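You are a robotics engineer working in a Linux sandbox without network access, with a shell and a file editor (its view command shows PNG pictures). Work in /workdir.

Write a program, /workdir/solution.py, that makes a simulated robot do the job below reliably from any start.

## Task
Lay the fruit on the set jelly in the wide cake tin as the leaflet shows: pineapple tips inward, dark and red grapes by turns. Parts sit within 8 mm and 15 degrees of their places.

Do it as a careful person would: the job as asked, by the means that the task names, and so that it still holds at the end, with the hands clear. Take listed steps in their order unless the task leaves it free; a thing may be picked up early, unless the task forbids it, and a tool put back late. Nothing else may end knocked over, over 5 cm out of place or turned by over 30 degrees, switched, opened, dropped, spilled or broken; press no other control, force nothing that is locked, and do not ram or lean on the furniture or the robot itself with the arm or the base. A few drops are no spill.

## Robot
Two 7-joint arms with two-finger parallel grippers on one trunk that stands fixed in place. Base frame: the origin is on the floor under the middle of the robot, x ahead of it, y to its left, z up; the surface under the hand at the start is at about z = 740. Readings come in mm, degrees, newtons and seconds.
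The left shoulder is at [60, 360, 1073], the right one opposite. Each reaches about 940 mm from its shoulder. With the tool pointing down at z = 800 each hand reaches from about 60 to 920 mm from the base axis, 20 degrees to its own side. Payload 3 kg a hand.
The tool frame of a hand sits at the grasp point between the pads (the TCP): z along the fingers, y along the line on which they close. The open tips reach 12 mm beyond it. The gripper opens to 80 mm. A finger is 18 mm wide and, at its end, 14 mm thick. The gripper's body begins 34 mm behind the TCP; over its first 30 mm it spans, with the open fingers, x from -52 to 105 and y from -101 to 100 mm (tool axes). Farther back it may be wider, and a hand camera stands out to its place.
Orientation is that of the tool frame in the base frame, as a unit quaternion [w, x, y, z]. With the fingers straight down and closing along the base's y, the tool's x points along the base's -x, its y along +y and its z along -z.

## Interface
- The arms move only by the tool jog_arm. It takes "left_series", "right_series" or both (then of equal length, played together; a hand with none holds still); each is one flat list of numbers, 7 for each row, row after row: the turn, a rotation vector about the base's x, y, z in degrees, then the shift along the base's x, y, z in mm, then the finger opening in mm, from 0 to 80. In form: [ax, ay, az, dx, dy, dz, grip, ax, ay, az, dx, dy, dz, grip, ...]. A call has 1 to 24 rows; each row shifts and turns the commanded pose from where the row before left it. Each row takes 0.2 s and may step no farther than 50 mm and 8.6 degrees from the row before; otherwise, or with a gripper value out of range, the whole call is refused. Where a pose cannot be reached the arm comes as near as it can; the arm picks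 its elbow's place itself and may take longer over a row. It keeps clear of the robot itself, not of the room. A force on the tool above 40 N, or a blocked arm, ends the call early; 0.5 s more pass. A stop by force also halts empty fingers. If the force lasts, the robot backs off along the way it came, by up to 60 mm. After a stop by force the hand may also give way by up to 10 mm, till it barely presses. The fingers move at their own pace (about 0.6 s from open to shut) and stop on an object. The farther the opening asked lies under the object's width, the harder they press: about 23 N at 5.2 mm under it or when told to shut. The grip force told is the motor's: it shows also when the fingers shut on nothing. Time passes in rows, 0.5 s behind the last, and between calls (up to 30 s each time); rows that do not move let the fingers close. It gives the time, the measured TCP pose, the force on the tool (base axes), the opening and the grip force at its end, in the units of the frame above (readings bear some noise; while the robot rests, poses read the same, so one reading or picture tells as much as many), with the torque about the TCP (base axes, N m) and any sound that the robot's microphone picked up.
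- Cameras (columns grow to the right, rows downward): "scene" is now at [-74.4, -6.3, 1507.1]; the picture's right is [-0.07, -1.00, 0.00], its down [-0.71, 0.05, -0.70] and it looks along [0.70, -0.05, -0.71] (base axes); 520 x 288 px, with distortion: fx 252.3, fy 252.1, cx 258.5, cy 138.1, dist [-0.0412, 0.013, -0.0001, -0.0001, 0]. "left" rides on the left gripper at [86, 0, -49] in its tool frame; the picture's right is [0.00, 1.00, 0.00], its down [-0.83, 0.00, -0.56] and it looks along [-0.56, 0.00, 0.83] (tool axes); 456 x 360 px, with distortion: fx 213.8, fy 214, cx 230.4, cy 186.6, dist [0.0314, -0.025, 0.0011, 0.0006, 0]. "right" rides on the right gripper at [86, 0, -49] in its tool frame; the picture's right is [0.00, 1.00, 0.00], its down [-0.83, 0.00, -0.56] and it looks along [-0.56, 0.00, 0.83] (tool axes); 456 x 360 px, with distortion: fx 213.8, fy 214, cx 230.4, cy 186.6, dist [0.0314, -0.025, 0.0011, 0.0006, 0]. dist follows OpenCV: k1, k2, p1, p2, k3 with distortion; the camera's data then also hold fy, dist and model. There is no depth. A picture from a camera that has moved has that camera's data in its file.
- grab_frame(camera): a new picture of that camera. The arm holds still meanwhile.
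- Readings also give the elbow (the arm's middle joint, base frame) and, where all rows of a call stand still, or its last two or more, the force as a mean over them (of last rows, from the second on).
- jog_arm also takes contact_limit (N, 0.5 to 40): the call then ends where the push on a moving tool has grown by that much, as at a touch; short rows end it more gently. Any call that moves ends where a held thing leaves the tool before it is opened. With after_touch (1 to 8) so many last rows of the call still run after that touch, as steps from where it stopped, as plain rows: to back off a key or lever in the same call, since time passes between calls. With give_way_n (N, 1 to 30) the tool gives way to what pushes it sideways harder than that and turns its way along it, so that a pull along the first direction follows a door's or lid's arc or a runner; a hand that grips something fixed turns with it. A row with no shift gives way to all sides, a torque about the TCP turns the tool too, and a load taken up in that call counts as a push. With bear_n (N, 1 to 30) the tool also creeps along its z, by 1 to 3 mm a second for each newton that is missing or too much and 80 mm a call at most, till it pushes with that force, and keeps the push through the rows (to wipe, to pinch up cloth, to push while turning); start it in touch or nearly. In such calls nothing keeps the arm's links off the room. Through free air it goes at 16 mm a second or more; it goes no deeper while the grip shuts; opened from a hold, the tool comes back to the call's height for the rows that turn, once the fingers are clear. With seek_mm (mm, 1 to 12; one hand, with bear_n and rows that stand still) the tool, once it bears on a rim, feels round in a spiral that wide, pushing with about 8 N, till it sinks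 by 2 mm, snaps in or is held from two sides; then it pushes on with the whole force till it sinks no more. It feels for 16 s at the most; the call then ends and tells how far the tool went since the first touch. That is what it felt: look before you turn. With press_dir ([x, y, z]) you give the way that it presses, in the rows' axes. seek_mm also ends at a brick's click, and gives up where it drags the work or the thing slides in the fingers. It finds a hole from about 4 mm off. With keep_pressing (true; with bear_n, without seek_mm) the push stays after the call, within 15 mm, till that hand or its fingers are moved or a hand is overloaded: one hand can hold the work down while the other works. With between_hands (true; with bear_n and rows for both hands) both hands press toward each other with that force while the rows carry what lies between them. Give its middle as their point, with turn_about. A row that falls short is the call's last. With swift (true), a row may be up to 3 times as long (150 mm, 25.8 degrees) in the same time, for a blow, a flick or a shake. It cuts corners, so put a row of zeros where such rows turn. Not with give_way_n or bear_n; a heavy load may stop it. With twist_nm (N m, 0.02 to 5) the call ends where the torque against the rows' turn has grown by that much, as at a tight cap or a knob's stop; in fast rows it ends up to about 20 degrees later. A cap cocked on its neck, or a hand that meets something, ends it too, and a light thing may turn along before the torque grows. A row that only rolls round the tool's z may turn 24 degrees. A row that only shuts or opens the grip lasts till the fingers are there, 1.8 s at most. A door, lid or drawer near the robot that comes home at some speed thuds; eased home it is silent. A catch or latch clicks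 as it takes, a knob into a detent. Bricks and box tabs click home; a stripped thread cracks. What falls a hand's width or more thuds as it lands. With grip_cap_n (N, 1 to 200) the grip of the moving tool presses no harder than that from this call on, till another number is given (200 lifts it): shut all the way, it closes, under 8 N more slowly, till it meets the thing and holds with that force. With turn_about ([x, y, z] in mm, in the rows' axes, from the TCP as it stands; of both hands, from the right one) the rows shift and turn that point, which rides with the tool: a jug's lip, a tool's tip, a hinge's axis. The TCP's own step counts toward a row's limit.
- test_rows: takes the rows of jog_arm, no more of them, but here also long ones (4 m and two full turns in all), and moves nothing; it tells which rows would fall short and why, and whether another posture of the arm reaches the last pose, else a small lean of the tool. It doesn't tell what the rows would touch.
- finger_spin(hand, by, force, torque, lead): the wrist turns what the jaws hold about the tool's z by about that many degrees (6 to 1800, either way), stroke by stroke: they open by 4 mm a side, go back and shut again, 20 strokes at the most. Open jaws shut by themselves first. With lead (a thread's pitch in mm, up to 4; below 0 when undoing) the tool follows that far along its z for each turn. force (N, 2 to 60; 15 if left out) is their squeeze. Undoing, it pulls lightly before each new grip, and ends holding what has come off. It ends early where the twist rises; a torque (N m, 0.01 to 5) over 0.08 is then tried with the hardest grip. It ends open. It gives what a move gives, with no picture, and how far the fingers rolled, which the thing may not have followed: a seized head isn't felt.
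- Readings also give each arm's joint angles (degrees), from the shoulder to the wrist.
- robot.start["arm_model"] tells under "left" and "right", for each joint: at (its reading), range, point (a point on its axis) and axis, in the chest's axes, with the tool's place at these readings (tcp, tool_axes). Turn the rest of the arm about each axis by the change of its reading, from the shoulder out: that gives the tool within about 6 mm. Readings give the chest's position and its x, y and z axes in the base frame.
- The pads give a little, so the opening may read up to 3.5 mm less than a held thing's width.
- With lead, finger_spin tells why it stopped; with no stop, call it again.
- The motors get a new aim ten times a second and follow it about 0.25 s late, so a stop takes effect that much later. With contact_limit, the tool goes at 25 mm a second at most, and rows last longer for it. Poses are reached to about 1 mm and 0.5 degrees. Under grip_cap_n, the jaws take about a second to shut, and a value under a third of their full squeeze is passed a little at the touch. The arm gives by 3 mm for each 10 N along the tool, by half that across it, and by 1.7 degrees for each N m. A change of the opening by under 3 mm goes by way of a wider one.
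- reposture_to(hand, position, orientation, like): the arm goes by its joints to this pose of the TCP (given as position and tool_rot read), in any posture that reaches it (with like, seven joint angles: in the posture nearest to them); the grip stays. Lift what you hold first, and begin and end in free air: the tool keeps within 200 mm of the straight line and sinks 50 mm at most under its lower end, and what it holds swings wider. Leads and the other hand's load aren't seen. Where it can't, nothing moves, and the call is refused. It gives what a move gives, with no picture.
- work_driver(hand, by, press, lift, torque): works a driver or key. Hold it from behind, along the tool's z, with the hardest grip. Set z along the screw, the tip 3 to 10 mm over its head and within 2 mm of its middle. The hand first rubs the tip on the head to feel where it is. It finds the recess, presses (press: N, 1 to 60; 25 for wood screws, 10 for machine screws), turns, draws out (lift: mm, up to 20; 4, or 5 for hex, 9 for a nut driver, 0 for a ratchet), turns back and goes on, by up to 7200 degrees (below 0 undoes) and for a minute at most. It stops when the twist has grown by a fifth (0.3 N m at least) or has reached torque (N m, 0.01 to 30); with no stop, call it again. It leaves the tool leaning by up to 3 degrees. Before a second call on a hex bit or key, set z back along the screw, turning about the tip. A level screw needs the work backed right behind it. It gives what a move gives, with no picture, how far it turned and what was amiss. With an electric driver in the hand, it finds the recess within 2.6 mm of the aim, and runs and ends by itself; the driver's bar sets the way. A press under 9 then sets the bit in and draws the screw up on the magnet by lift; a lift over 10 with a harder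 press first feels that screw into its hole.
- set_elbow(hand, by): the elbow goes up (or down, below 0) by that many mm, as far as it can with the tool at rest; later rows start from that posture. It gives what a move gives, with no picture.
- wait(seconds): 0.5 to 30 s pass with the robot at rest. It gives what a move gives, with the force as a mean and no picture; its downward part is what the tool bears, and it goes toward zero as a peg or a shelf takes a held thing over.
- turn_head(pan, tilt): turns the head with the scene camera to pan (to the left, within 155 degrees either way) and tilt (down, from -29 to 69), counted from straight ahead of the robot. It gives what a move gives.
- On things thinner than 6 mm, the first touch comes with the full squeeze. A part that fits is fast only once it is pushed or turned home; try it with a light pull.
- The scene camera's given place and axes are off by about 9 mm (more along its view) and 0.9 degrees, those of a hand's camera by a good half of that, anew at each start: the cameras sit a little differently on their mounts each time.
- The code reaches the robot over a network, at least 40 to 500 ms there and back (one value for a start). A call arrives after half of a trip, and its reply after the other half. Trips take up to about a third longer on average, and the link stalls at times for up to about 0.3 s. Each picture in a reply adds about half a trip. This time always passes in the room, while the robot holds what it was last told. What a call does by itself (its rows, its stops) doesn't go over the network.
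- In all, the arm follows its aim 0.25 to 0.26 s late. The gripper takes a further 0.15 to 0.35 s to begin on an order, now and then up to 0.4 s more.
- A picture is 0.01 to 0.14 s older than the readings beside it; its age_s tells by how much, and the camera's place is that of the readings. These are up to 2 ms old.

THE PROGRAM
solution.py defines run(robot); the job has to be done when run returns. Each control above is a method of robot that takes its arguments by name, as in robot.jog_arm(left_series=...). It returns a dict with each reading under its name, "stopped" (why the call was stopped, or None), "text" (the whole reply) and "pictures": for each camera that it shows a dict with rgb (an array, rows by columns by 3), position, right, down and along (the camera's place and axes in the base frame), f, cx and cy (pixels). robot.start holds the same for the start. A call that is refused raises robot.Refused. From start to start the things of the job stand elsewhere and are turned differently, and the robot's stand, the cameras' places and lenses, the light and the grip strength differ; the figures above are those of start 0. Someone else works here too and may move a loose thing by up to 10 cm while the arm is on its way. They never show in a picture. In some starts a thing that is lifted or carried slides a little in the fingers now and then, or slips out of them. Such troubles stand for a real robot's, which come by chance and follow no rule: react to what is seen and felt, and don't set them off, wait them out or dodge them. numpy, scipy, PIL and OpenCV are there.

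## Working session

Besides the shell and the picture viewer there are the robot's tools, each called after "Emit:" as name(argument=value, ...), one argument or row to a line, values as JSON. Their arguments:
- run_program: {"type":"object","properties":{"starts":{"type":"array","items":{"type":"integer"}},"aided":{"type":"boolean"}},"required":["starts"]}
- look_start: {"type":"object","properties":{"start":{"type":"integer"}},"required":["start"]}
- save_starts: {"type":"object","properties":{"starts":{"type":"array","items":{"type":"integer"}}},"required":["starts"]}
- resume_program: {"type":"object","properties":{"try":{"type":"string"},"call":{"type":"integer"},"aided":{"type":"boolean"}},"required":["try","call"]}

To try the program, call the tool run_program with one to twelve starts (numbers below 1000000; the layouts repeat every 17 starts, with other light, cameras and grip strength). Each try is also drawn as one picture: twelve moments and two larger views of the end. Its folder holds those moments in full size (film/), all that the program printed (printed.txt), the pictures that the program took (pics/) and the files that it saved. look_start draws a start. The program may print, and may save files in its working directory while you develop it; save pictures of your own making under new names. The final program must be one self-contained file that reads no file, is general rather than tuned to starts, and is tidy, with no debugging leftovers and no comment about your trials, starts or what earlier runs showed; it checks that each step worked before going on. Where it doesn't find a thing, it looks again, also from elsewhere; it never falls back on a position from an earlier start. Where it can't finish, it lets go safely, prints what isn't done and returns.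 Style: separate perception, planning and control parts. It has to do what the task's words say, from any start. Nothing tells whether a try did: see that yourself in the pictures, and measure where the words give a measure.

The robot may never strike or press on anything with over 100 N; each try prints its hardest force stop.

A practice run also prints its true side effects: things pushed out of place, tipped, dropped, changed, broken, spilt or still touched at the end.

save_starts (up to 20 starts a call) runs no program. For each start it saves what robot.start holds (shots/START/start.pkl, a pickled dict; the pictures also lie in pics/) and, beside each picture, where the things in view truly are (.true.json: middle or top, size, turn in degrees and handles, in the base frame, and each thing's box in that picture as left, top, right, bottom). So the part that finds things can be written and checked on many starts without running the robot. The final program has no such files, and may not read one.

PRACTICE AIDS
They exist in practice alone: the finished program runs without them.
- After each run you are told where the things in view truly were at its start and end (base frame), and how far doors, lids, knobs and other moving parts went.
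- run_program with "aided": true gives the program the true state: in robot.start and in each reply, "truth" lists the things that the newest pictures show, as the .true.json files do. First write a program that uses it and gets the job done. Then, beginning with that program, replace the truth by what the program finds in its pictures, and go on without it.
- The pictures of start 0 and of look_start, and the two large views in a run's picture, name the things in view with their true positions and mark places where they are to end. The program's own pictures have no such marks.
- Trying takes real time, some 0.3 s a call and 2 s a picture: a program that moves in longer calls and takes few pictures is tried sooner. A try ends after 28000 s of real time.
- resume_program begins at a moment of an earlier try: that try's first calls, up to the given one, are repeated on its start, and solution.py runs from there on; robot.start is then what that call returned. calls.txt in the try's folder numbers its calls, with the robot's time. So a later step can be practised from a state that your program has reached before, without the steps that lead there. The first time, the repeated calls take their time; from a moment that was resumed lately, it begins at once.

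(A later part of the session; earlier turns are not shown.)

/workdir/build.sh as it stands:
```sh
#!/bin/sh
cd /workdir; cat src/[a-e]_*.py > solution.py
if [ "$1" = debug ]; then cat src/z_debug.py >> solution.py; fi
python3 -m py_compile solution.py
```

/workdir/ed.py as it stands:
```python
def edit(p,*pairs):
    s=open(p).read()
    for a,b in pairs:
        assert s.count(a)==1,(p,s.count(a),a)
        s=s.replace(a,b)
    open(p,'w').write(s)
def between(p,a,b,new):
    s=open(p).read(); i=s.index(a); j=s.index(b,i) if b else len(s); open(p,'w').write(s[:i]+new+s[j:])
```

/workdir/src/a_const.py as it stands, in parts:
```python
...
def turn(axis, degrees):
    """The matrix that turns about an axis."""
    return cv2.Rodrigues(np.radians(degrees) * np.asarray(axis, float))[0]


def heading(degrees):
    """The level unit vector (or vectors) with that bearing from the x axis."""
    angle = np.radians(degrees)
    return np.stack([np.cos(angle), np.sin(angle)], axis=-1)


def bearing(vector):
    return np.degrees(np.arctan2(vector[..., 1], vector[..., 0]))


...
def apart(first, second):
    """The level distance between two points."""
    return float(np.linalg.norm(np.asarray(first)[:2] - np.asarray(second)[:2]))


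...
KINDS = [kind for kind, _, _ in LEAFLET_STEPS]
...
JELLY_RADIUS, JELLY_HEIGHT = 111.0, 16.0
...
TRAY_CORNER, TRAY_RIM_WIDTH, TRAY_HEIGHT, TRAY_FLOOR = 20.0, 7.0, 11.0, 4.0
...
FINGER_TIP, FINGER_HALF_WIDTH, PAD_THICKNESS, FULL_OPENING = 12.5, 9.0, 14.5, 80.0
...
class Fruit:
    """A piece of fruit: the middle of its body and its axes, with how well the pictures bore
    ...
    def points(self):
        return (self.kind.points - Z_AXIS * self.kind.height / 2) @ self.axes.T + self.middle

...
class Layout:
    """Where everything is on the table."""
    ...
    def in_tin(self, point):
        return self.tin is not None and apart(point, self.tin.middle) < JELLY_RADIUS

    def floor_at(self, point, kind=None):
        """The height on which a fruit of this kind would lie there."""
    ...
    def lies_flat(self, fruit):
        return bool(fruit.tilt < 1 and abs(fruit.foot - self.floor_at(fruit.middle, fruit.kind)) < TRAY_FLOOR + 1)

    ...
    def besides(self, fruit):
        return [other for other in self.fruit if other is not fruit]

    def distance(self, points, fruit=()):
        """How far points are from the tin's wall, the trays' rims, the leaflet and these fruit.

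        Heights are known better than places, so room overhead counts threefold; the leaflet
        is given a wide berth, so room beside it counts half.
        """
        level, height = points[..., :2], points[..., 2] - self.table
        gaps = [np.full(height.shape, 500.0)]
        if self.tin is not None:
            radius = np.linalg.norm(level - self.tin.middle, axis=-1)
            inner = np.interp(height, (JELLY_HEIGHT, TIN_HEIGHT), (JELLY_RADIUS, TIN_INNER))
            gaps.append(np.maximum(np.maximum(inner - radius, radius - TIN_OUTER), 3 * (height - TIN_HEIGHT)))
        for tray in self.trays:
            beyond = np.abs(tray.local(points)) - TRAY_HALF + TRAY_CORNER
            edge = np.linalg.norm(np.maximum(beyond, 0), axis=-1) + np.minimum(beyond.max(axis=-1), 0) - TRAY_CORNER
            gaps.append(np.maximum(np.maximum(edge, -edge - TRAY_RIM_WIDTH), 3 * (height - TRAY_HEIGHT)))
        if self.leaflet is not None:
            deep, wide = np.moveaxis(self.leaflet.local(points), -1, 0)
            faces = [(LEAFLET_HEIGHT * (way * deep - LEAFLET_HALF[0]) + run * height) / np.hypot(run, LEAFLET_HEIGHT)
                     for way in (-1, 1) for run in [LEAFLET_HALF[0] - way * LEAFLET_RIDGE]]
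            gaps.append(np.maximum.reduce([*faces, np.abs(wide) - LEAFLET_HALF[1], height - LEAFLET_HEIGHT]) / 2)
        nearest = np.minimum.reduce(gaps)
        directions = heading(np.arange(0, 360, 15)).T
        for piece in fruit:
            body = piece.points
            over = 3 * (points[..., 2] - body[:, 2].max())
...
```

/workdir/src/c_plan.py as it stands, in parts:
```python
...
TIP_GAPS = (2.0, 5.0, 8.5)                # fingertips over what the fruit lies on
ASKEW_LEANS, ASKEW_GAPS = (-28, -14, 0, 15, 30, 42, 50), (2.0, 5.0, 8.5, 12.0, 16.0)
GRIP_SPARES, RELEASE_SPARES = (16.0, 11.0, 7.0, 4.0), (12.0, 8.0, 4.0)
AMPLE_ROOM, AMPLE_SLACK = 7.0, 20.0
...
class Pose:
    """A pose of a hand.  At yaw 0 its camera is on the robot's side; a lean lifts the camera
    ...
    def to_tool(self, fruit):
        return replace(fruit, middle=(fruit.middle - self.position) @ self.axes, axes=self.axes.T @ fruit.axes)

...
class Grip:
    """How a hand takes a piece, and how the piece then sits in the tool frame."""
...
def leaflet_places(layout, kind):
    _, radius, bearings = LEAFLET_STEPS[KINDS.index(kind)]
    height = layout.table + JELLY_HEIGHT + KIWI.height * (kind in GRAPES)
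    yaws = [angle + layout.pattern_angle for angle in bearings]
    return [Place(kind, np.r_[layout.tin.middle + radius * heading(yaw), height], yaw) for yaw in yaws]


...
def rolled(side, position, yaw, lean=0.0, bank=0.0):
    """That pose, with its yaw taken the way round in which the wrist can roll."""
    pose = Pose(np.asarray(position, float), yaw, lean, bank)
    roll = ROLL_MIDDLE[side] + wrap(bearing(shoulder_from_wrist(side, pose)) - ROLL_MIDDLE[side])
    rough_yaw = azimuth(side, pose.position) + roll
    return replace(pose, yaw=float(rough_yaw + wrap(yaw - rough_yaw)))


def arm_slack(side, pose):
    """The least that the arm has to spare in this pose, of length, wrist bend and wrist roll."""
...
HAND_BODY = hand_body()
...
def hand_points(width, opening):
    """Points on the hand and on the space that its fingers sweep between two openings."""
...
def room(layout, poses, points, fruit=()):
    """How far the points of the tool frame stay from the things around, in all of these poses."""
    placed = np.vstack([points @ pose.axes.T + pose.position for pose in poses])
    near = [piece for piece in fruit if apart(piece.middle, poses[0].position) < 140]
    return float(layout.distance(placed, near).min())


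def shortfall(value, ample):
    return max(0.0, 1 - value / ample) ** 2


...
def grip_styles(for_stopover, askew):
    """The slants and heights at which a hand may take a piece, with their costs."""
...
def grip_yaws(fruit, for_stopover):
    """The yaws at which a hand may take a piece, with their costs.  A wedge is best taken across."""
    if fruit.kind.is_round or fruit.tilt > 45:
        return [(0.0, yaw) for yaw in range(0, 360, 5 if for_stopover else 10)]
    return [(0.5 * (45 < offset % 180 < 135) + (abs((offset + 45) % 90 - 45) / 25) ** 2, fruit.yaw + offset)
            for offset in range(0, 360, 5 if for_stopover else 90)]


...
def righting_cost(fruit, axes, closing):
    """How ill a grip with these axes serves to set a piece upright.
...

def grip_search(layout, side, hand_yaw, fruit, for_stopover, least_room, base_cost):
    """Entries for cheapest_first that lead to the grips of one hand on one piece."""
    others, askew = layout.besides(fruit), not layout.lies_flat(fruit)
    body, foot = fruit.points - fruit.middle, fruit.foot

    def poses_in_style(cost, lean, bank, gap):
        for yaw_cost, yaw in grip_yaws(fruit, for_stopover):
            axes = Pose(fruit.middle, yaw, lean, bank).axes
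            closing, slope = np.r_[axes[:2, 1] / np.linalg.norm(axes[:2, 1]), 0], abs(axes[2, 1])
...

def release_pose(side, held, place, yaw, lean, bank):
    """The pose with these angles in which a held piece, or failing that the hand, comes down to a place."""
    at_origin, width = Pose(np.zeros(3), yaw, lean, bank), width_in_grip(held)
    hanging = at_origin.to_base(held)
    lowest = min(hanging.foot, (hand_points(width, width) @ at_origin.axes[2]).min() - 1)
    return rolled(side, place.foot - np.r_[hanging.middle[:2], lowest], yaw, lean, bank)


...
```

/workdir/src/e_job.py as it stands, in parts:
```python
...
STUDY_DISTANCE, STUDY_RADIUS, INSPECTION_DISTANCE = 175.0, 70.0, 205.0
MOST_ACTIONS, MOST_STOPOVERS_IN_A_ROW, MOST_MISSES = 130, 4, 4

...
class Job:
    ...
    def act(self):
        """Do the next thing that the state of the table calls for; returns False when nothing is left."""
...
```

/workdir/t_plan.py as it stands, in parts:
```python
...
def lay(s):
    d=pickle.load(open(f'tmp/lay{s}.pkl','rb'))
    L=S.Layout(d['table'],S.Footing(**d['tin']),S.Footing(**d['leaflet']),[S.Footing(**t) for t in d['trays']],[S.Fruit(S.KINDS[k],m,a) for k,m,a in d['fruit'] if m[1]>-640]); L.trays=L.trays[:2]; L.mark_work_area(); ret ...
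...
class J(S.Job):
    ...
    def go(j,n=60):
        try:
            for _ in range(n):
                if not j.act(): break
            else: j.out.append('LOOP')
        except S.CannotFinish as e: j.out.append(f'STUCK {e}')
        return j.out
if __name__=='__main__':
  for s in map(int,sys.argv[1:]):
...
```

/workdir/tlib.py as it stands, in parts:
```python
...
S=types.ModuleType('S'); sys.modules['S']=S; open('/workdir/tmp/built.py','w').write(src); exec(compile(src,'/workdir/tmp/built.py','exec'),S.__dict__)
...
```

```bash
cd /workdir; cat > /tmp/e.py <<'EOF'
from ed import edit, between
edit("src/a_const.py",
('''        Heights are known better than places, so room overhead counts threefold; the leaflet
        is given a wide berth, so room beside it counts half.
''','''        Heights are known better than places, so room overhead counts threefold; the leaflet
        is given a wide berth, so room beside it counts half.  Wall and rims are thin but
        do not give way, so a point within one of them counts as deep within.
'''),
('''        if self.leaflet is not None:
            deep, wide''','''        gaps = [np.where(gap < 0, gap - 10, gap) for gap in gaps]
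        if self.leaflet is not None:
            deep, wide'''))
edit("src/c_plan.py",
("(2.0, 5.0, 8.5, 12.0, 16.0)\n", "(2.0, 5.0, 8.5, 12.0, 16.0, 24.0)\nWALL_SHIFTS = (0.0, 3.0, 6.0, 9.0)        # of the fingers, off a piece's middle and away from the tin's wall\n"),
("GRIP_SPARES, RELEASE_SPARES = (16.0, 11.0, 7.0, 4.0), (12.0, 8.0, 4.0)", "GRIP_SPARES, RELEASE_SPARES = (4.0, 7.0, 11.0, 16.0), (4.0, 8.0, 12.0)"))
between("src/c_plan.py", "def grip_search(", "def release_pose(", '''def pads_hold(held):
    """Whether both pads cover some of a piece's outermost flanks."""
    x, y, z = held.points.T
    on_pad = (np.abs(x) < FINGER_HALF_WIDTH - 1.5) & (z < FINGER_TIP - 2.5)
    return all((on_pad & (way * y > (way * y).max() - 1.5)).any() for way in (-1, 1))


def best_opening(layout, pose, width, openings, others):
    """Of openings in rising order, the one with the most room on both sides of the fingers; also that room."""
    best = (-np.inf, None)
    for opening in openings:
        outside, inside = room(layout, [pose], hand_points(width, opening), others), (opening - width) / 2
        best = max(best, (min(outside, inside), opening), key=lambda pair: pair[0])
        if outside <= inside:
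            break
    return best


def grip_search(layout, side, hand_yaw, fruit, for_stopover, least_room, base_cost):
    """Entries for cheapest_first that lead to the grips of one hand on one piece."""
    others, askew = layout.besides(fruit), not layout.lies_flat(fruit)
    body, foot = fruit.points - fruit.middle, fruit.foot
    inward = np.r_[heading(bearing(layout.tin.middle - fruit.middle[:2])), 0]
    at_wall = layout.in_tin(fruit.middle) and apart(fruit.middle, layout.tin.middle) > JELLY_RADIUS - 25

    def poses_in_style(cost, lean, bank, gap, shift):
        for yaw_cost, yaw in grip_yaws(fruit, for_stopover):
            axes = Pose(fruit.middle, yaw, lean, bank).axes
            closing, slope = np.r_[axes[:2, 1] / np.linalg.norm(axes[:2, 1]), 0], abs(axes[2, 1])
            if shift and abs(closing @ inward) > 0.6:
                continue
            across, level = body @ axes[:, 1], body @ closing
            width, middle = round(np.ptp(across)), fruit.middle + closing * (across.max() + across.min()) / 2
            middle += shift * (inward - closing * (closing @ inward))
            flank_top = fruit.middle[2] + min(body[way * level > (way * level).max() - 2.6, 2].max() for way in (-1, 1))
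            if askew:
                yaw_cost += righting_cost(fruit, axes, closing)
            # Fingers that are open wide can stand off centre: one of them then sweeps the piece in.
            wide = [(opening, way) for opening, way in product((60, 80), (-1, 1))
                    if for_stopover and not (askew or shift) and opening > width + 14]
            for opening, way in [(width + 10, 0), *wide]:
                tips = foot + gap + (opening / 2 + PAD_THICKNESS) * slope
                if tips + width / 2 * slope > flank_top - 2.5:
                    continue
                sweep = way * ((opening - width) / 2 - 3.5) * closing
                height = tips + FINGER_HALF_WIDTH * abs(axes[2, 0]) - FINGER_TIP * axes[2, 2]
                pose = rolled(side, np.r_[(middle + sweep)[:2], height], yaw, lean, bank)
                slack = arm_slack(side, pose)
                if slack > 0 and (not shift or pads_hold(pose.to_tool(fruit))):
                    total = (cost + yaw_cost + np.linalg.norm(sweep) / 20 + 4 * shortfall(slack, AMPLE_SLACK)
                             + abs(pose.yaw - hand_yaw) / 400)
                    openings = [opening] if way else width + np.array(GRIP_SPARES)
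                    yield total, partial(with_room, total, pose, width, openings, sweep)

    def with_room(cost, pose, width, openings, sweep):
        if sweep.any() and min(layout.distance(fruit.points + share * sweep, others).min() for share in (0.5, 1)) < 2:
            return
        space, opening = best_opening(layout, pose, width, openings, others)
        lowest = (HAND_BODY @ pose.axes[2]).min() + pose.position[2]
        if space >= least_room and lowest > max(layout.table + TRAY_FLOOR, layout.floor_at(fruit.middle) + 2):
            held = pose.to_tool(fruit)
            closing = pose.axes[:, 1] * (1, 1, 0) @ pose.axes
            held.middle -= closing * (held.points[:, 1].max() + held.points[:, 1].min()) / 2
            yield cost + 6 * shortfall(space, AMPLE_ROOM), Grip(side, fruit, pose, opening, held, for_stopover)

    return [(cost, partial(poses_in_style, cost, *style, shift))
            for style_cost, style in grip_styles(for_stopover, askew)
            for shift in (WALL_SHIFTS if for_stopover and at_wall else (0.0,))
            for cost in [base_cost + style_cost + shift / 8]]


''')
edit("src/e_job.py", ("MOST_MISSES = 130, 4, 4", "MOST_MISSES = 130, 4, 3"))
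EOF
PYTHONPATH=. python3 /tmp/e.py; ./build.sh; cat tlib.py | head -20
cat > t_wall.py <<'EOF'
from t_plan import *
def full(s, rng):
    L = lay(s)
    keep = [f for f in L.fruit if f.kind is S.RED_GRAPE][:2]
    L.fruit = []
    for k in S.KINDS[:4]:
        for p in S.leaflet_places(L, k):
            L.fruit.append(S.Fruit(k, p.foot + np.r_[rng.normal(0, 1.2, 2), k.height / 2], S.turn(S.Z_AXIS, p.yaw)))
    L.fruit += keep
    return L
def stray(L, kind, rng):
    for _ in range(3000):
        tilt = rng.choice({S.RED_GRAPE: [0, 100, 100, 100, 135, 175]}.get(kind, [0, 0, 90, 90] if kind.is_slice else [0, 107]))
        ax = S.turn(S.Z_AXIS, rng.uniform(0, 360)) @ S.turn(S.X_AXIS, tilt) @ S.turn(S.Z_AXIS, rng.choice([0, 90, 74, -74]) if tilt else 0)
        f = S.Fruit(kind, np.r_[L.tin.middle + rng.uniform(85, 106) * S.heading(rng.uniform(0, 360)), 0.0], ax)
        f.middle[2] += L.table + 16 - f.foot
        r = np.linalg.norm(f.points[:, :2] - L.tin.middle, axis=1) - np.interp(f.points[:, 2] - L.table, (16, 38), (111, 114.5))
        if -1.5 < r.max() < 1 and S.Layout().distance(f.points, L.fruit).min() > -1:
            return f
if __name__ == '__main__':
    for seed in range(int(sys.argv[1]), int(sys.argv[2])):
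        rng = np.random.default_rng(seed); s = seed % 17
        L = full(s, rng)
        kind = S.RED_GRAPE
        if len(sys.argv) > 3:
            kind = S.KINDS[seed % 3]
            L.fruit = [f for f in L.fruit if S.KINDS.index(f.kind) < S.KINDS.index(kind)]
        f = stray(L, kind, rng)
        if f is None: print(seed, 'no spot'); continue
        L.fruit.append(f); j = J(L); t0 = time.time(); gs = []
        carry = j.carry
        def c(g, r):
            gs.append(g); return carry(g, r)
        j.carry = c
        try:
            while f in L.fruit and len(gs) < 7: j.act()
        except S.CannotFinish as e: j.out.append(f'STUCK {e}')
        g = gs[-1] if gs else None
        extra = '' if g is None else f'gap {min((S.hand_points(20,20)@g.pose.axes[2]).min()+g.pose.position[2]-f.foot,99):.0f} off {S.apart(g.pose.position,f.middle):.1f} hold {S.pads_hold(g.held)}'
        print(seed, kind.name[:4], f'tilt {f.tilt:.0f} r {S.apart(f.middle, L.tin.middle):.0f}', ' '.join(j.out), extra, 't%.0f' % (time.time() - t0), flush=True)
EOF
export OMP_NUM_THREADS=1; (timeout 500 python3 t_wall.py 0 20 > /tmp/w1.txt 2>&1 &); timeout 500 python3 t_wall.py 100 124 other; cat /tmp/w1.txt
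```

```text
import importlib.util,sys,glob,types
import numpy as np
from data import data
src=''.join(open(f).read() for f in sorted(glob.glob('/workdir/src/[a-e]_*.py')))
S=types.ModuleType('S'); sys.modules['S']=S; open('/workdir/tmp/built.py','w').write(src); exec(compile(src,'/workdir/tmp/built.py','exec'),S.__dict__)
from scipy.spatial.transform import Rotation
KN={'pine':S.PINEAPPLE,'kiwi':S.KIWI,'dark':S.DARK_GRAPE,'red ':S.RED_GRAPE,'hull':S.STRAWBERRY}
def mkview(p,cam):
    q=p['quat']; v=S.View(p,cam,np.array(p['tcp']),Rotation.from_quat([*q[1:],q[0]]).as_matrix(),p['width']); v.tag=p.get('tag'); v.p=p; return v
def draw(v,fruits,gamma=0.8):
    import cv2
    im=(255*(v.p['rgb']/255.)**gamma).astype(np.uint8)
    e=cv2.morphologyEx((v.clear>0).astype(np.uint8),cv2.MORPH_GRADIENT,np.ones((2,2)))>0; im[e]=(0,120,255)
    for f in fruits:
        _,px,_=S.silhouette(v,f); cv2.polylines(im,[(px*16).astype(np.int32)],True,(255,0,255),1,cv2.LINE_AA,4)
        cv2.putText(im,f'{f.kind.name[0]}{f.support:.2f}',tuple(int(x) for x in px.min(0)),0,.35,(255,255,255))
    return im
import pickle
def cams(s):
    out={}
100 pine tilt 0 r 92 pL* gap 2 off 4.0 hold False t1
101 kiwi tilt 0 r 90 kL/30[0.8,168] gap 8 off 0.0 hold False t34
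102 stra tilt 0 r 95 sL/10[2.3,35] gap 2 off 0.0 hold True t1
103 pine tilt 90 r 101 pL*/-14(t90>82@50) gap 2 off 9.0 hold True t5
104 kiwi tilt 90 r 91 kL*/-14(t90>80@50) gap 16 off 0.0 hold False t7
105 stra tilt 107 r 90 sL*(t107>57@50) gap 2 off 3.0 hold True t4
106 pine tilt 0 r 92 pL/-12 gap 2 off 0.0 hold False t0
107 kiwi tilt 90 r 92 kL*/-14(t90>81@50) gap 16 off 0.0 hold False t6
108 stra tilt 0 r 95 sL/-12[2.4,62] gap 2 off 0.0 hold True t1
109 pine tilt 0 r 92 pL* gap 2 off 4.0 hold False t1
110 kiwi tilt 90 r 91 kL*/15(t90>82@50) gap 16 off 0.0 hold False t6
111 stra tilt 107 r 95 sR*/-28(t107>40@50) gap 2 off 9.5 hold True t6
112 pine tilt 0 r 90 pL* gap 2 off 3.7 hold False t1
113 kiwi tilt 90 r 94 kL*^36(t90>82@50) gap 24 off 0.0 hold False t6
114 stra tilt 0 r 95 sL/10[2.6,112] gap 2 off 0.0 hold True t1
115 pine tilt 0 r 91 pL* gap 2 off 4.0 hold False t1
116 kiwi tilt 90 r 104 kL*/42[2.0,32](t90>20@-28) gap 16 off 9.0 hold True t6
117 stra tilt 0 r 94 sL/10 gap 2 off 0.0 hold True t0
118 pine tilt 0 r 90 pL* gap 2 off 6.0 hold True t3
119 kiwi tilt 90 r 94 kL*^36(t90>83@50) gap 24 off 0.0 hold False t6
120 stra tilt 107 r 94 sL*(t107>88@50) gap 2 off 9.3 hold True t6
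121 pine tilt 90 r 100 pL*/15(t90>87@50) gap 2 off 9.0 hold True t4
122 kiwi tilt 0 r 91 kL/20[0.9,115] gap 8 off 0.0 hold False t23
123 stra tilt 0 r 95 sL/10[1.9,124] gap 2 off 0.0 hold True t1
0 red  tilt 100 r 103 rL*/50[2.4,121](t100>73@-28) gap 12 off 1.6 hold False t10
1 red  tilt 0 r 102 rL/30[1.4,79] gap 8 off 0.0 hold False t52
2 red  tilt 100 r 103 rR*/50(t100>42@-28) gap 12 off 2.0 hold False t9
3 red  tilt 175 r 102 rL*/-14(t175>111@50) gap 12 off 3.0 hold True t9
4 red  tilt 100 r 101 rL*/15[2.0,52](t100>71@50) gap 12 off 2.0 hold False t9
5 red  tilt 100 r 99 rL*/30(t100>89@50) gap 12 off 2.0 hold False t9
6 red  tilt 100 r 101 rR*/42(t100>92@50) gap 12 off 1.2 hold False t10
7 red  tilt 100 r 104 rL*/-28(t100>22@50) gap 12 off 6.0 hold True t6
```

```bash
cd /workdir; cat /tmp/w1.txt | tail -12; grep -n "FAULT drop" runs/029_start322/log.txt runs/029_start310/log.txt runs/029_start319/log.txt | cut -c1-150; grep -A6 "FAULT drop" runs/029_start322/log.txt | cut -c1-150
```

```text
8 red  tilt 0 r 100 rR/30[0.8,9] gap 8 off 0.0 hold False t54
9 red  tilt 100 r 100 rR*/30(t100>83@50) gap 12 off 1.9 hold False t9
10 red  tilt 100 r 102 rL*/15[1.1,50](t100>84@-28) gap 12 off 1.6 hold False t7
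11 red  tilt 0 r 101 rL/30[0.8,63] gap 8 off 0.0 hold False t47
12 red  tilt 135 r 104 rL*/42(t135>65@-28) gap 12 off 3.0 hold True t7
13 red  tilt 100 r 104 rL*/50[2.3,12](t100>48@-28) gap 12 off 2.1 hold False t9
14 red  tilt 100 r 102 rL*/50(t100>72@-28) gap 12 off 1.7 hold False t8
15 red  tilt 175 r 103 rL*/-28[2.9,16](t175>98@50) gap 9 off 3.0 hold True t9
16 red  tilt 175 r 101 rR*/42(t175>112@-28) gap 12 off 0.3 hold False t11
17 red  tilt 135 r 104 rL*^18[-1.5,79](t135>99@50) gap 5 off 6.3 hold True t15
18 red  tilt 100 r 101 rL*/42(t100>98@50) gap 12 off 1.3 hold False t10
19 red  tilt 100 r 100 rL*/30(t100>81@50) gap 12 off 1.3 hold False t8
runs/029_start322/log.txt:496:[ 371   705.7] FAULT drop dark grape half P[726.9, 139.2, 829.8] y-70 l0 b-0
runs/029_start310/log.txt:514:[ 398   682.1] FAULT drop dark grape half P[715.9, 177.3, 829.9] y-40 l-12 b-0
runs/029_start310/log.txt:621:[ 457   779.6] FAULT drop red grape half P[585.9, 240.0, 829.9] y-190 l0 b-0
runs/029_start319/log.txt:632:[ 481   883.0] FAULT drop dark grape half P[754.6, 250.4, 830.3] y-80 l0 b-0
runs/029_start319/log.txt:1406:[ 918  1747.0] FAULT drop red grape half P[742.8, 267.0, 830.3] y-200 l0 b-0
runs/029_start319/log.txt:1521:[ 993  1878.0] FAULT drop red grape half P[599.5, 199.8, 830.3] y-60 l0 b-0
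[ 371   705.7] FAULT drop dark grape half P[726.9, 139.2, 829.8] y-70 l0 b-0
[ 372   707.3]    jog left 4 [725.4, 139.0, 829.9] w 19.7 F [0.2, 0.3, 0.3] 
[ 373   708.8]    jog left 3 [727.8, 139.2, 830.8] w 29.4 F [-0.3, 0.6, -0.7] 
[ 374   712.5]    jog left 4 [727.9, 139.7, 830.9] w 0.0 F [0.1, -0.6, -0.2] 
[ 374   712.5] ! move_one FAULT dark grape half
[ 375   714.5]    jog left 4 [728.0, 139.7, 830.9] w 7.9 F [-0.1, -0.6, 0.6] 
[ 375   714.5] > study [727.9, 139.7, 830.9]
```

```bash
cd /workdir; ./build.sh debug; cat src/z_fault2.py >> solution.py; python3 -m py_compile solution.py
```

```text
(no output)
```

Emit:
run_program(
  starts=[310,319,322,307,311,314],
  aided=true,
)

```text
start 310: the program ran to its end; ended at 1177 s after 672 calls; force stops 0; side effects: none; picture: runs/030_start310/film.png
truly, at the start (base frame, mm): wide cake tin middle [640.0, 160.0, 759.0], turned -94.0 degrees; pineapple wedge middle [473.0, 140.0, 747.0], turned -79.0 degrees; kiwi round middle [461.0, -33.0, 746.0], turned -51.0 degrees; pineapple wedge middle [540.0, 353.0, 751.0], turned 80.0 degrees; kiwi round middle [743.0, -30.0, 750.0], turned -122.0 degrees; pineapple wedge middle [555.0, 430.0, 751.0], turned -86.0 degrees; kiwi round middle [785.0, -290.0, 746.0], turned -63.0 degrees; pineapple wedge middle [445.0, 487.0, 747.0], turned 15.0 degrees; kiwi round middle [492.0, -184.0, 746.0], turned 163.0 degrees; pineapple wedge middle [693.0, 492.0, 751.0], turned 175.0 degrees; kiwi round middle [572.0, -78.0, 750.0], turned 24.0 degrees; pineapple wedge middle [595.0, 352.0, 751.0], turned -47.0 degrees; kiwi round middle [676.0, -277.0, 746.0], turned 67.0 degrees; dark grape half middle [427.0, 340.0, 748.0], turned -105.0 degrees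; red grape half middle [604.0, -17.0, 752.0], turned 71.0 degrees; dark grape half middle [735.0, 390.0, 752.0], turned -3.0 degrees
truly, at the end (base frame, mm): wide cake tin middle [641.0, 162.0, 759.0], turned -94.0 degrees; pineapple wedge middle [602.0, 96.0, 763.0], turned -119.0 degrees; kiwi round middle [640.0, 90.0, 762.0], turned -60.0 degrees; pineapple wedge middle [679.0, 224.0, 763.0], turned 59.0 degrees; kiwi round middle [705.0, 199.0, 762.0], turned -123.0 degrees; pineapple wedge middle [566.0, 162.0, 763.0], turned 180.0 degrees; kiwi round middle [577.0, 199.0, 762.0], turned -3.0 degrees; pineapple wedge middle [716.0, 163.0, 763.0], turned 1.0 degrees; kiwi round middle [576.0, 125.0, 762.0], turned -127.0 degrees; pineapple wedge middle [605.0, 227.0, 763.0], turned 119.0 degrees; kiwi round middle [703.0, 128.0, 762.0], turned 84.0 degrees; pineapple wedge middle [679.0, 98.0, 763.0], turned -62.0 degrees; kiwi round middle [640.0, 234.0, 762.0], turned 27.0 degrees; dark grape half middle [642.0, 90.0, 776.0], turned -125.0 degrees; red grape half middle [639.0, 234.0, 776.0], turned -159.0 degrees; dark grape half middle [578.0, 198.0, 776.0], turned -4.0 degrees
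Looking again: the pineapple wedge does not show as expected.
Looking again: the tin may have been moved.
Looking again: the fingers met something on their way down.
Looking again: FAULT dark grape half.
Looking again: it is not sure how the dark grape half lies.
Looking again: FAULT red grape half.
Looking again: it is not sure how the red grape half lies.
Looking again: it is not sure how the red grape half lies.
Looking again: FAULT red grape half.
Looking again: it is not sure how the red grape half lies.
The fruit lies in the tin as the leaflet shows.
calls 670 time 1177 cpu 112

start 319: the program ran to its end; ended at 1194 s after 660 calls; force stops 0; side effects: none; picture: runs/030_start319/film.png
truly, at the start (base frame, mm): wide cake tin middle [698.0, 196.0, 759.0], turned -85.0 degrees; pineapple wedge middle [800.0, 653.0, 747.0], turned -142.0 degrees; kiwi round middle [726.0, -6.0, 750.0], turned -79.0 degrees; pineapple wedge middle [623.0, 429.0, 751.0], turned -133.0 degrees; kiwi round middle [637.0, 25.0, 750.0], turned 81.0 degrees; pineapple wedge middle [732.0, 396.0, 751.0], turned 6.0 degrees; kiwi round middle [515.0, 188.0, 746.0], turned 117.0 degrees; pineapple wedge middle [547.0, 585.0, 747.0], turned 17.0 degrees; kiwi round middle [456.0, -151.0, 746.0], turned 130.0 degrees; pineapple wedge middle [745.0, 529.0, 751.0], turned -131.0 degrees; kiwi round middle [687.0, -248.0, 746.0], turned 71.0 degrees; pineapple wedge middle [809.0, 408.0, 751.0], turned -8.0 degrees; kiwi round middle [790.0, -66.0, 750.0], turned -11.0 degrees; dark grape half middle [712.0, 626.0, 748.0], turned 172.0 degrees; red grape half middle [624.0, -164.0, 752.0], turned -28.0 degrees; dark grape half middle [514.0, 361.0, 748.0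], turned -23.0 degrees
truly, at the end (base frame, mm): wide cake tin middle [699.0, 194.0, 759.0], turned -84.0 degrees; pineapple wedge middle [661.0, 259.0, 763.0], turned 118.0 degrees; kiwi round middle [638.0, 158.0, 762.0], turned -79.0 degrees; pineapple wedge middle [624.0, 196.0, 763.0], turned -178.0 degrees; kiwi round middle [763.0, 230.0, 762.0], turned 81.0 degrees; pineapple wedge middle [736.0, 129.0, 763.0], turned -59.0 degrees; kiwi round middle [700.0, 266.0, 762.0], turned 137.0 degrees; pineapple wedge middle [736.0, 260.0, 763.0], turned 60.0 degrees; kiwi round middle [699.0, 122.0, 762.0], turned 130.0 degrees; pineapple wedge middle [662.0, 131.0, 763.0], turned -119.0 degrees; kiwi round middle [637.0, 231.0, 762.0], turned -69.0 degrees; pineapple wedge middle [775.0, 194.0, 763.0], turned 0.0 degrees; kiwi round middle [761.0, 157.0, 762.0], turned 10.0 degrees; dark grape half middle [762.0, 229.0, 776.0], turned 83.0 degrees; red grape half middle [637.0, 158.0, 776.0], turned -90.0 degrees; dark grape half middle [699.0, 122.0, 776.0], turned -22.0 degrees
Looking again: FAULT dark grape half.
Looking again: it is not sure how the dark grape half lies.
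Looking again: FAULT red grape half.
Looking again: it is not sure how the red grape half lies.
Looking again: FAULT red grape half.
Looking again: it is not sure how the red grape half lies.
Looking again: the red grape half has slipped out.
Looking again: it is not sure how the red grape half lies.
The fruit lies in the tin as the leaflet shows.
calls 658 time 1194 cpu 95

start 322: the program ran to its end; ended at 1177 s after 624 calls; force stops 0; side effects: none; picture: runs/030_start322/film.png
truly, at the start (base frame, mm): wide cake tin middle [628.0, 147.0, 759.0], turned -90.0 degrees; pineapple wedge middle [372.0, 395.0, 747.0], turned -67.0 degrees; kiwi round middle [553.0, -112.0, 750.0], turned 92.0 degrees; pineapple wedge middle [626.0, 364.0, 751.0], turned -138.0 degrees; kiwi round middle [683.0, -166.0, 750.0], turned -23.0 degrees; pineapple wedge middle [854.0, 437.0, 747.0], turned 71.0 degrees; kiwi round middle [677.0, -61.0, 750.0], turned 102.0 degrees; pineapple wedge middle [483.0, 337.0, 747.0], turned 123.0 degrees; kiwi round middle [452.0, 26.0, 746.0], turned 86.0 degrees; pineapple wedge middle [594.0, 601.0, 747.0], turned -120.0 degrees; kiwi round middle [662.0, -312.0, 746.0], turned 25.0 degrees; pineapple wedge middle [475.0, 403.0, 747.0], turned 145.0 degrees; kiwi round middle [391.0, -113.0, 746.0], turned -50.0 degrees; dark grape half middle [736.0, 398.0, 752.0], turned 61.0 degrees; red grape half middle [456.0, -89.0, 748.0], turned 50.0 degrees; dark grape half middle [554.0, 479.0, 752.0], turned 37.0 degrees
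truly, at the end (base frame, mm): wide cake tin middle [629.0, 147.0, 759.0], turned -90.0 degrees; pineapple wedge middle [666.0, 81.0, 763.0], turned -61.0 degrees; kiwi round middle [629.0, 219.0, 762.0], turned 82.0 degrees; pineapple wedge middle [590.0, 84.0, 763.0], turned -118.0 degrees; kiwi round middle [691.0, 183.0, 762.0], turned -43.0 degrees; pineapple wedge middle [703.0, 147.0, 763.0], turned -1.0 degrees; kiwi round middle [690.0, 110.0, 762.0], turned 42.0 degrees; pineapple wedge middle [666.0, 210.0, 763.0], turned 61.0 degrees; kiwi round middle [629.0, 74.0, 762.0], turned 57.0 degrees; pineapple wedge middle [554.0, 147.0, 763.0], turned -180.0 degrees; kiwi round middle [567.0, 181.0, 762.0], turned 115.0 degrees; pineapple wedge middle [592.0, 213.0, 763.0], turned 121.0 degrees; kiwi round middle [566.0, 110.0, 762.0], turned -110.0 degrees; dark grape half middle [629.0, 75.0, 776.0], turned 62.0 degrees; red grape half middle [568.0, 110.0, 776.0], turned -30.0 degrees; dark grape half middle [567.0, 184.0, 776.0], turned 68.0 degrees
Looking again: the pineapple wedge does not show as expected.
Looking again: FAULT dark grape half.
Looking again: it is not sure how the dark grape half lies.
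Looking again: FAULT red grape half.
Looking again: it is not sure how the red grape half lies.
Looking again: FAULT red grape half.
Looking again: it is not sure how the red grape half lies.
The fruit lies in the tin as the leaflet shows.
calls 622 time 1177 cpu 88

start 307: the program ran to its end; ended at 1150 s after 694 calls; force stops 0; side effects: none; picture: runs/030_start307/film.png
truly, at the start (base frame, mm): wide cake tin middle [635.0, 150.0, 759.0], turned -90.0 degrees; pineapple wedge middle [561.0, 596.0, 747.0], turned -124.0 degrees; kiwi round middle [452.0, 3.0, 746.0], turned -47.0 degrees; pineapple wedge middle [431.0, 480.0, 747.0], turned -141.0 degrees; kiwi round middle [670.0, -320.0, 746.0], turned 42.0 degrees; pineapple wedge middle [776.0, 356.0, 751.0], turned 166.0 degrees; kiwi round middle [762.0, -24.0, 750.0], turned 50.0 degrees; pineapple wedge middle [439.0, 340.0, 747.0], turned -92.0 degrees; kiwi round middle [642.0, -101.0, 750.0], turned 156.0 degrees; pineapple wedge middle [686.0, 602.0, 747.0], turned 88.0 degrees; kiwi round middle [774.0, -171.0, 750.0], turned -154.0 degrees; pineapple wedge middle [730.0, 422.0, 751.0], turned 18.0 degrees; kiwi round middle [498.0, -133.0, 746.0], turned 80.0 degrees; dark grape half middle [673.0, 506.0, 752.0], turned 64.0 degrees; red grape half middle [572.0, -36.0, 752.0], turned 104.0 degrees; dark grape half middle [550.0, 395.0, 752.0], turned 59.0 degrees
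truly, at the end (base frame, mm): wide cake tin middle [635.0, 150.0, 759.0], turned -90.0 degrees; pineapple wedge middle [598.0, 86.0, 763.0], turned -123.0 degrees; kiwi round middle [633.0, 223.0, 762.0], turned -99.0 degrees; pineapple wedge middle [559.0, 151.0, 763.0], turned 178.0 degrees; kiwi round middle [572.0, 190.0, 762.0], turned 132.0 degrees; pineapple wedge middle [671.0, 85.0, 763.0], turned -60.0 degrees; kiwi round middle [698.0, 189.0, 762.0], turned 99.0 degrees; pineapple wedge middle [596.0, 217.0, 763.0], turned 121.0 degrees; kiwi round middle [575.0, 114.0, 762.0], turned 156.0 degrees; pineapple wedge middle [673.0, 216.0, 763.0], turned 60.0 degrees; kiwi round middle [699.0, 117.0, 762.0], turned -94.0 degrees; pineapple wedge middle [708.0, 149.0, 763.0], turned -2.0 degrees; kiwi round middle [635.0, 80.0, 762.0], turned 80.0 degrees; dark grape half middle [572.0, 187.0, 776.0], turned 65.0 degrees; red grape half middle [572.0, 114.0, 776.0], turned 27.0 degrees; dark grape half middle [636.0, 79.0, 776.0], turned 57.0 degrees
Looking again: the kiwi round has slipped out.
Looking again: the kiwi round has slipped out.
Looking again: FAULT dark grape half.
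Looking again: it is not sure how the dark grape half lies.
Looking again: it is not sure how the dark grape half lies.
Looking again: FAULT red grape half.
Looking again: it is not sure how the red grape half lies.
Looking again: FAULT red grape half.
Looking again: it is not sure how the red grape half lies.
The fruit lies in the tin as the leaflet shows.
calls 692 time 1150 cpu 98

start 311: the program ran to its end; ended at 1142 s after 655 calls; force stops 0; side effects: none; picture: runs/030_start311/film.png
truly, at the start (base frame, mm): wide cake tin middle [664.0, 205.0, 759.0], turned -87.0 degrees; pineapple wedge middle [746.0, 455.0, 751.0], turned 48.0 degrees; kiwi round middle [646.0, -66.0, 750.0], turned -94.0 degrees; pineapple wedge middle [656.0, 500.0, 751.0], turned -29.0 degrees; kiwi round middle [552.0, -155.0, 750.0], turned 141.0 degrees; pineapple wedge middle [466.0, 451.0, 747.0], turned -173.0 degrees; kiwi round middle [626.0, -284.0, 746.0], turned 124.0 degrees; pineapple wedge middle [678.0, 412.0, 751.0], turned -8.0 degrees; kiwi round middle [709.0, 20.0, 750.0], turned -20.0 degrees; pineapple wedge middle [593.0, 522.0, 751.0], turned 117.0 degrees; kiwi round middle [428.0, -118.0, 746.0], turned 92.0 degrees; pineapple wedge middle [894.0, 498.0, 747.0], turned -15.0 degrees; kiwi round middle [838.0, -92.0, 746.0], turned -52.0 degrees; dark grape half middle [666.0, 638.0, 748.0], turned -74.0 degrees; red grape half middle [656.0, -212.0, 748.0], turned -6.0 degrees; dark grape half middle [475.0, 619.0, 748.0], turned 153.0 degrees
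truly, at the end (base frame, mm): wide cake tin middle [665.0, 205.0, 759.0], turned -87.0 degrees; pineapple wedge middle [628.0, 142.0, 763.0], turned -120.0 degrees; kiwi round middle [602.0, 241.0, 762.0], turned -63.0 degrees; pineapple wedge middle [702.0, 140.0, 763.0], turned -59.0 degrees; kiwi round middle [665.0, 277.0, 762.0], turned 141.0 degrees; pineapple wedge middle [589.0, 206.0, 763.0], turned 179.0 degrees; kiwi round middle [663.0, 133.0, 762.0], turned 124.0 degrees; pineapple wedge middle [702.0, 270.0, 763.0], turned 62.0 degrees; kiwi round middle [727.0, 169.0, 762.0], turned -30.0 degrees; pineapple wedge middle [738.0, 205.0, 763.0], turned 0.0 degrees; kiwi round middle [602.0, 169.0, 762.0], turned 12.0 degrees; pineapple wedge middle [628.0, 271.0, 763.0], turned 121.0 degrees; kiwi round middle [727.0, 244.0, 762.0], turned -117.0 degrees; dark grape half middle [602.0, 241.0, 776.0], turned -74.0 degrees; red grape half middle [665.0, 277.0, 776.0], turned 34.0 degrees; dark grape half middle [664.0, 133.0, 776.0], turned 83.0 degrees
Looking again: the pineapple wedge does not show as expected.
Looking again: the pineapple wedge does not show as expected.
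Looking again: FAULT dark grape half.
Looking again: it is not sure how the dark grape half lies.
Looking again: FAULT red grape half.
Looking again: FAULT red grape half.
Looking again: it is not sure how the red grape half lies.
Looking again: the fingers did not get the red grape half.
The fruit lies in the tin as the leaflet shows.
calls 653 time 1142 cpu 107

start 314: the program ran to its end; ended at 2011 s after 1106 calls; force stops 0; side effects: none; picture: runs/030_start314/film.png
truly, at the start (base frame, mm): wide cake tin middle [659.0, 84.0, 759.0], turned -90.0 degrees; pineapple wedge middle [478.0, 223.0, 747.0], turned -15.0 degrees; kiwi round middle [648.0, -106.0, 750.0], turned -21.0 degrees; pineapple wedge middle [618.0, 446.0, 751.0], turned -138.0 degrees; kiwi round middle [664.0, -222.0, 750.0], turned 34.0 degrees; pineapple wedge middle [591.0, 510.0, 747.0], turned 85.0 degrees; kiwi round middle [760.0, -101.0, 750.0], turned -78.0 degrees; pineapple wedge middle [576.0, 356.0, 751.0], turned 164.0 degrees; kiwi round middle [439.0, -62.0, 746.0], turned -46.0 degrees; pineapple wedge middle [448.0, 439.0, 747.0], turned 162.0 degrees; kiwi round middle [651.0, -414.0, 746.0], turned -73.0 degrees; pineapple wedge middle [857.0, 505.0, 747.0], turned -179.0 degrees; kiwi round middle [919.0, -171.0, 746.0], turned -145.0 degrees; dark grape half middle [670.0, 337.0, 752.0], turned 106.0 degrees; red grape half middle [748.0, -230.0, 752.0], turned -124.0 degrees; dark grape half middle [721.0, 442.0, 752.0], turned -58.0 degrees
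truly, at the end (base frame, mm): wide cake tin middle [659.0, 84.0, 759.0], turned -90.0 degrees; pineapple wedge middle [735.0, 84.0, 763.0], turned 1.0 degrees; kiwi round middle [658.0, 12.0, 762.0], turned -10.0 degrees; pineapple wedge middle [697.0, 17.0, 763.0], turned -60.0 degrees; kiwi round middle [597.0, 119.0, 762.0], turned 155.0 degrees; pineapple wedge middle [696.0, 149.0, 763.0], turned 59.0 degrees; kiwi round middle [722.0, 49.0, 762.0], turned -139.0 degrees; pineapple wedge middle [583.0, 84.0, 763.0], turned 180.0 degrees; kiwi round middle [721.0, 122.0, 762.0], turned -90.0 degrees; pineapple wedge middle [621.0, 151.0, 763.0], turned 119.0 degrees; kiwi round middle [596.0, 48.0, 762.0], turned -103.0 degrees; pineapple wedge middle [622.0, 18.0, 763.0], turned -121.0 degrees; kiwi round middle [659.0, 156.0, 762.0], turned -18.0 degrees; dark grape half middle [660.0, 12.0, 776.0], turned 107.0 degrees; red grape half middle [596.0, 49.0, 776.0], turned -165.0 degrees; dark grape half middle [722.0, 121.0, 776.0], turned 57.0 degrees
Looking again: the pineapple wedge does not show as expected.
Looking again: the fingers met something on their way down.
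Looking again: FAULT dark grape half.
Looking again: the fingers met something on their way down.
Looking again: the fingers met something on their way down.
Looking again: the dark grape half has slipped out.
Looking again: the fingers did not get the pineapple wedge.
Looking again: the fingers met something on their way down.
Looking again: no grip is left on the dark grape half.
Looking again: no grip is left on the dark grape half.
Looking again: no grip is left on the dark grape half.
Looking again: the fingers met something on their way down.
Looking again: the fingers met something on their way down.
Looking again: no grip is left on the dark grape half.
Looking again: no grip is left on the dark grape half.
Looking again: no grip is left on the dark grape half.
Looking again: it is not sure how the dark grape half lies.
Looking again: it is not sure how the dark grape half lies.
Looking again: it is not sure how the pineapple wedge lies.
Looking again: it is not sure how the dark grape half lies.
Looking again: FAULT red grape half.
Looking again: it is not sure how the red grape half lies.
Looking again: FAULT red grape half.
Looking again: it is not sure how the red grape half lies.
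The fruit lies in the tin as the leaflet shows.
calls 1104 time 2011 cpu 492
```

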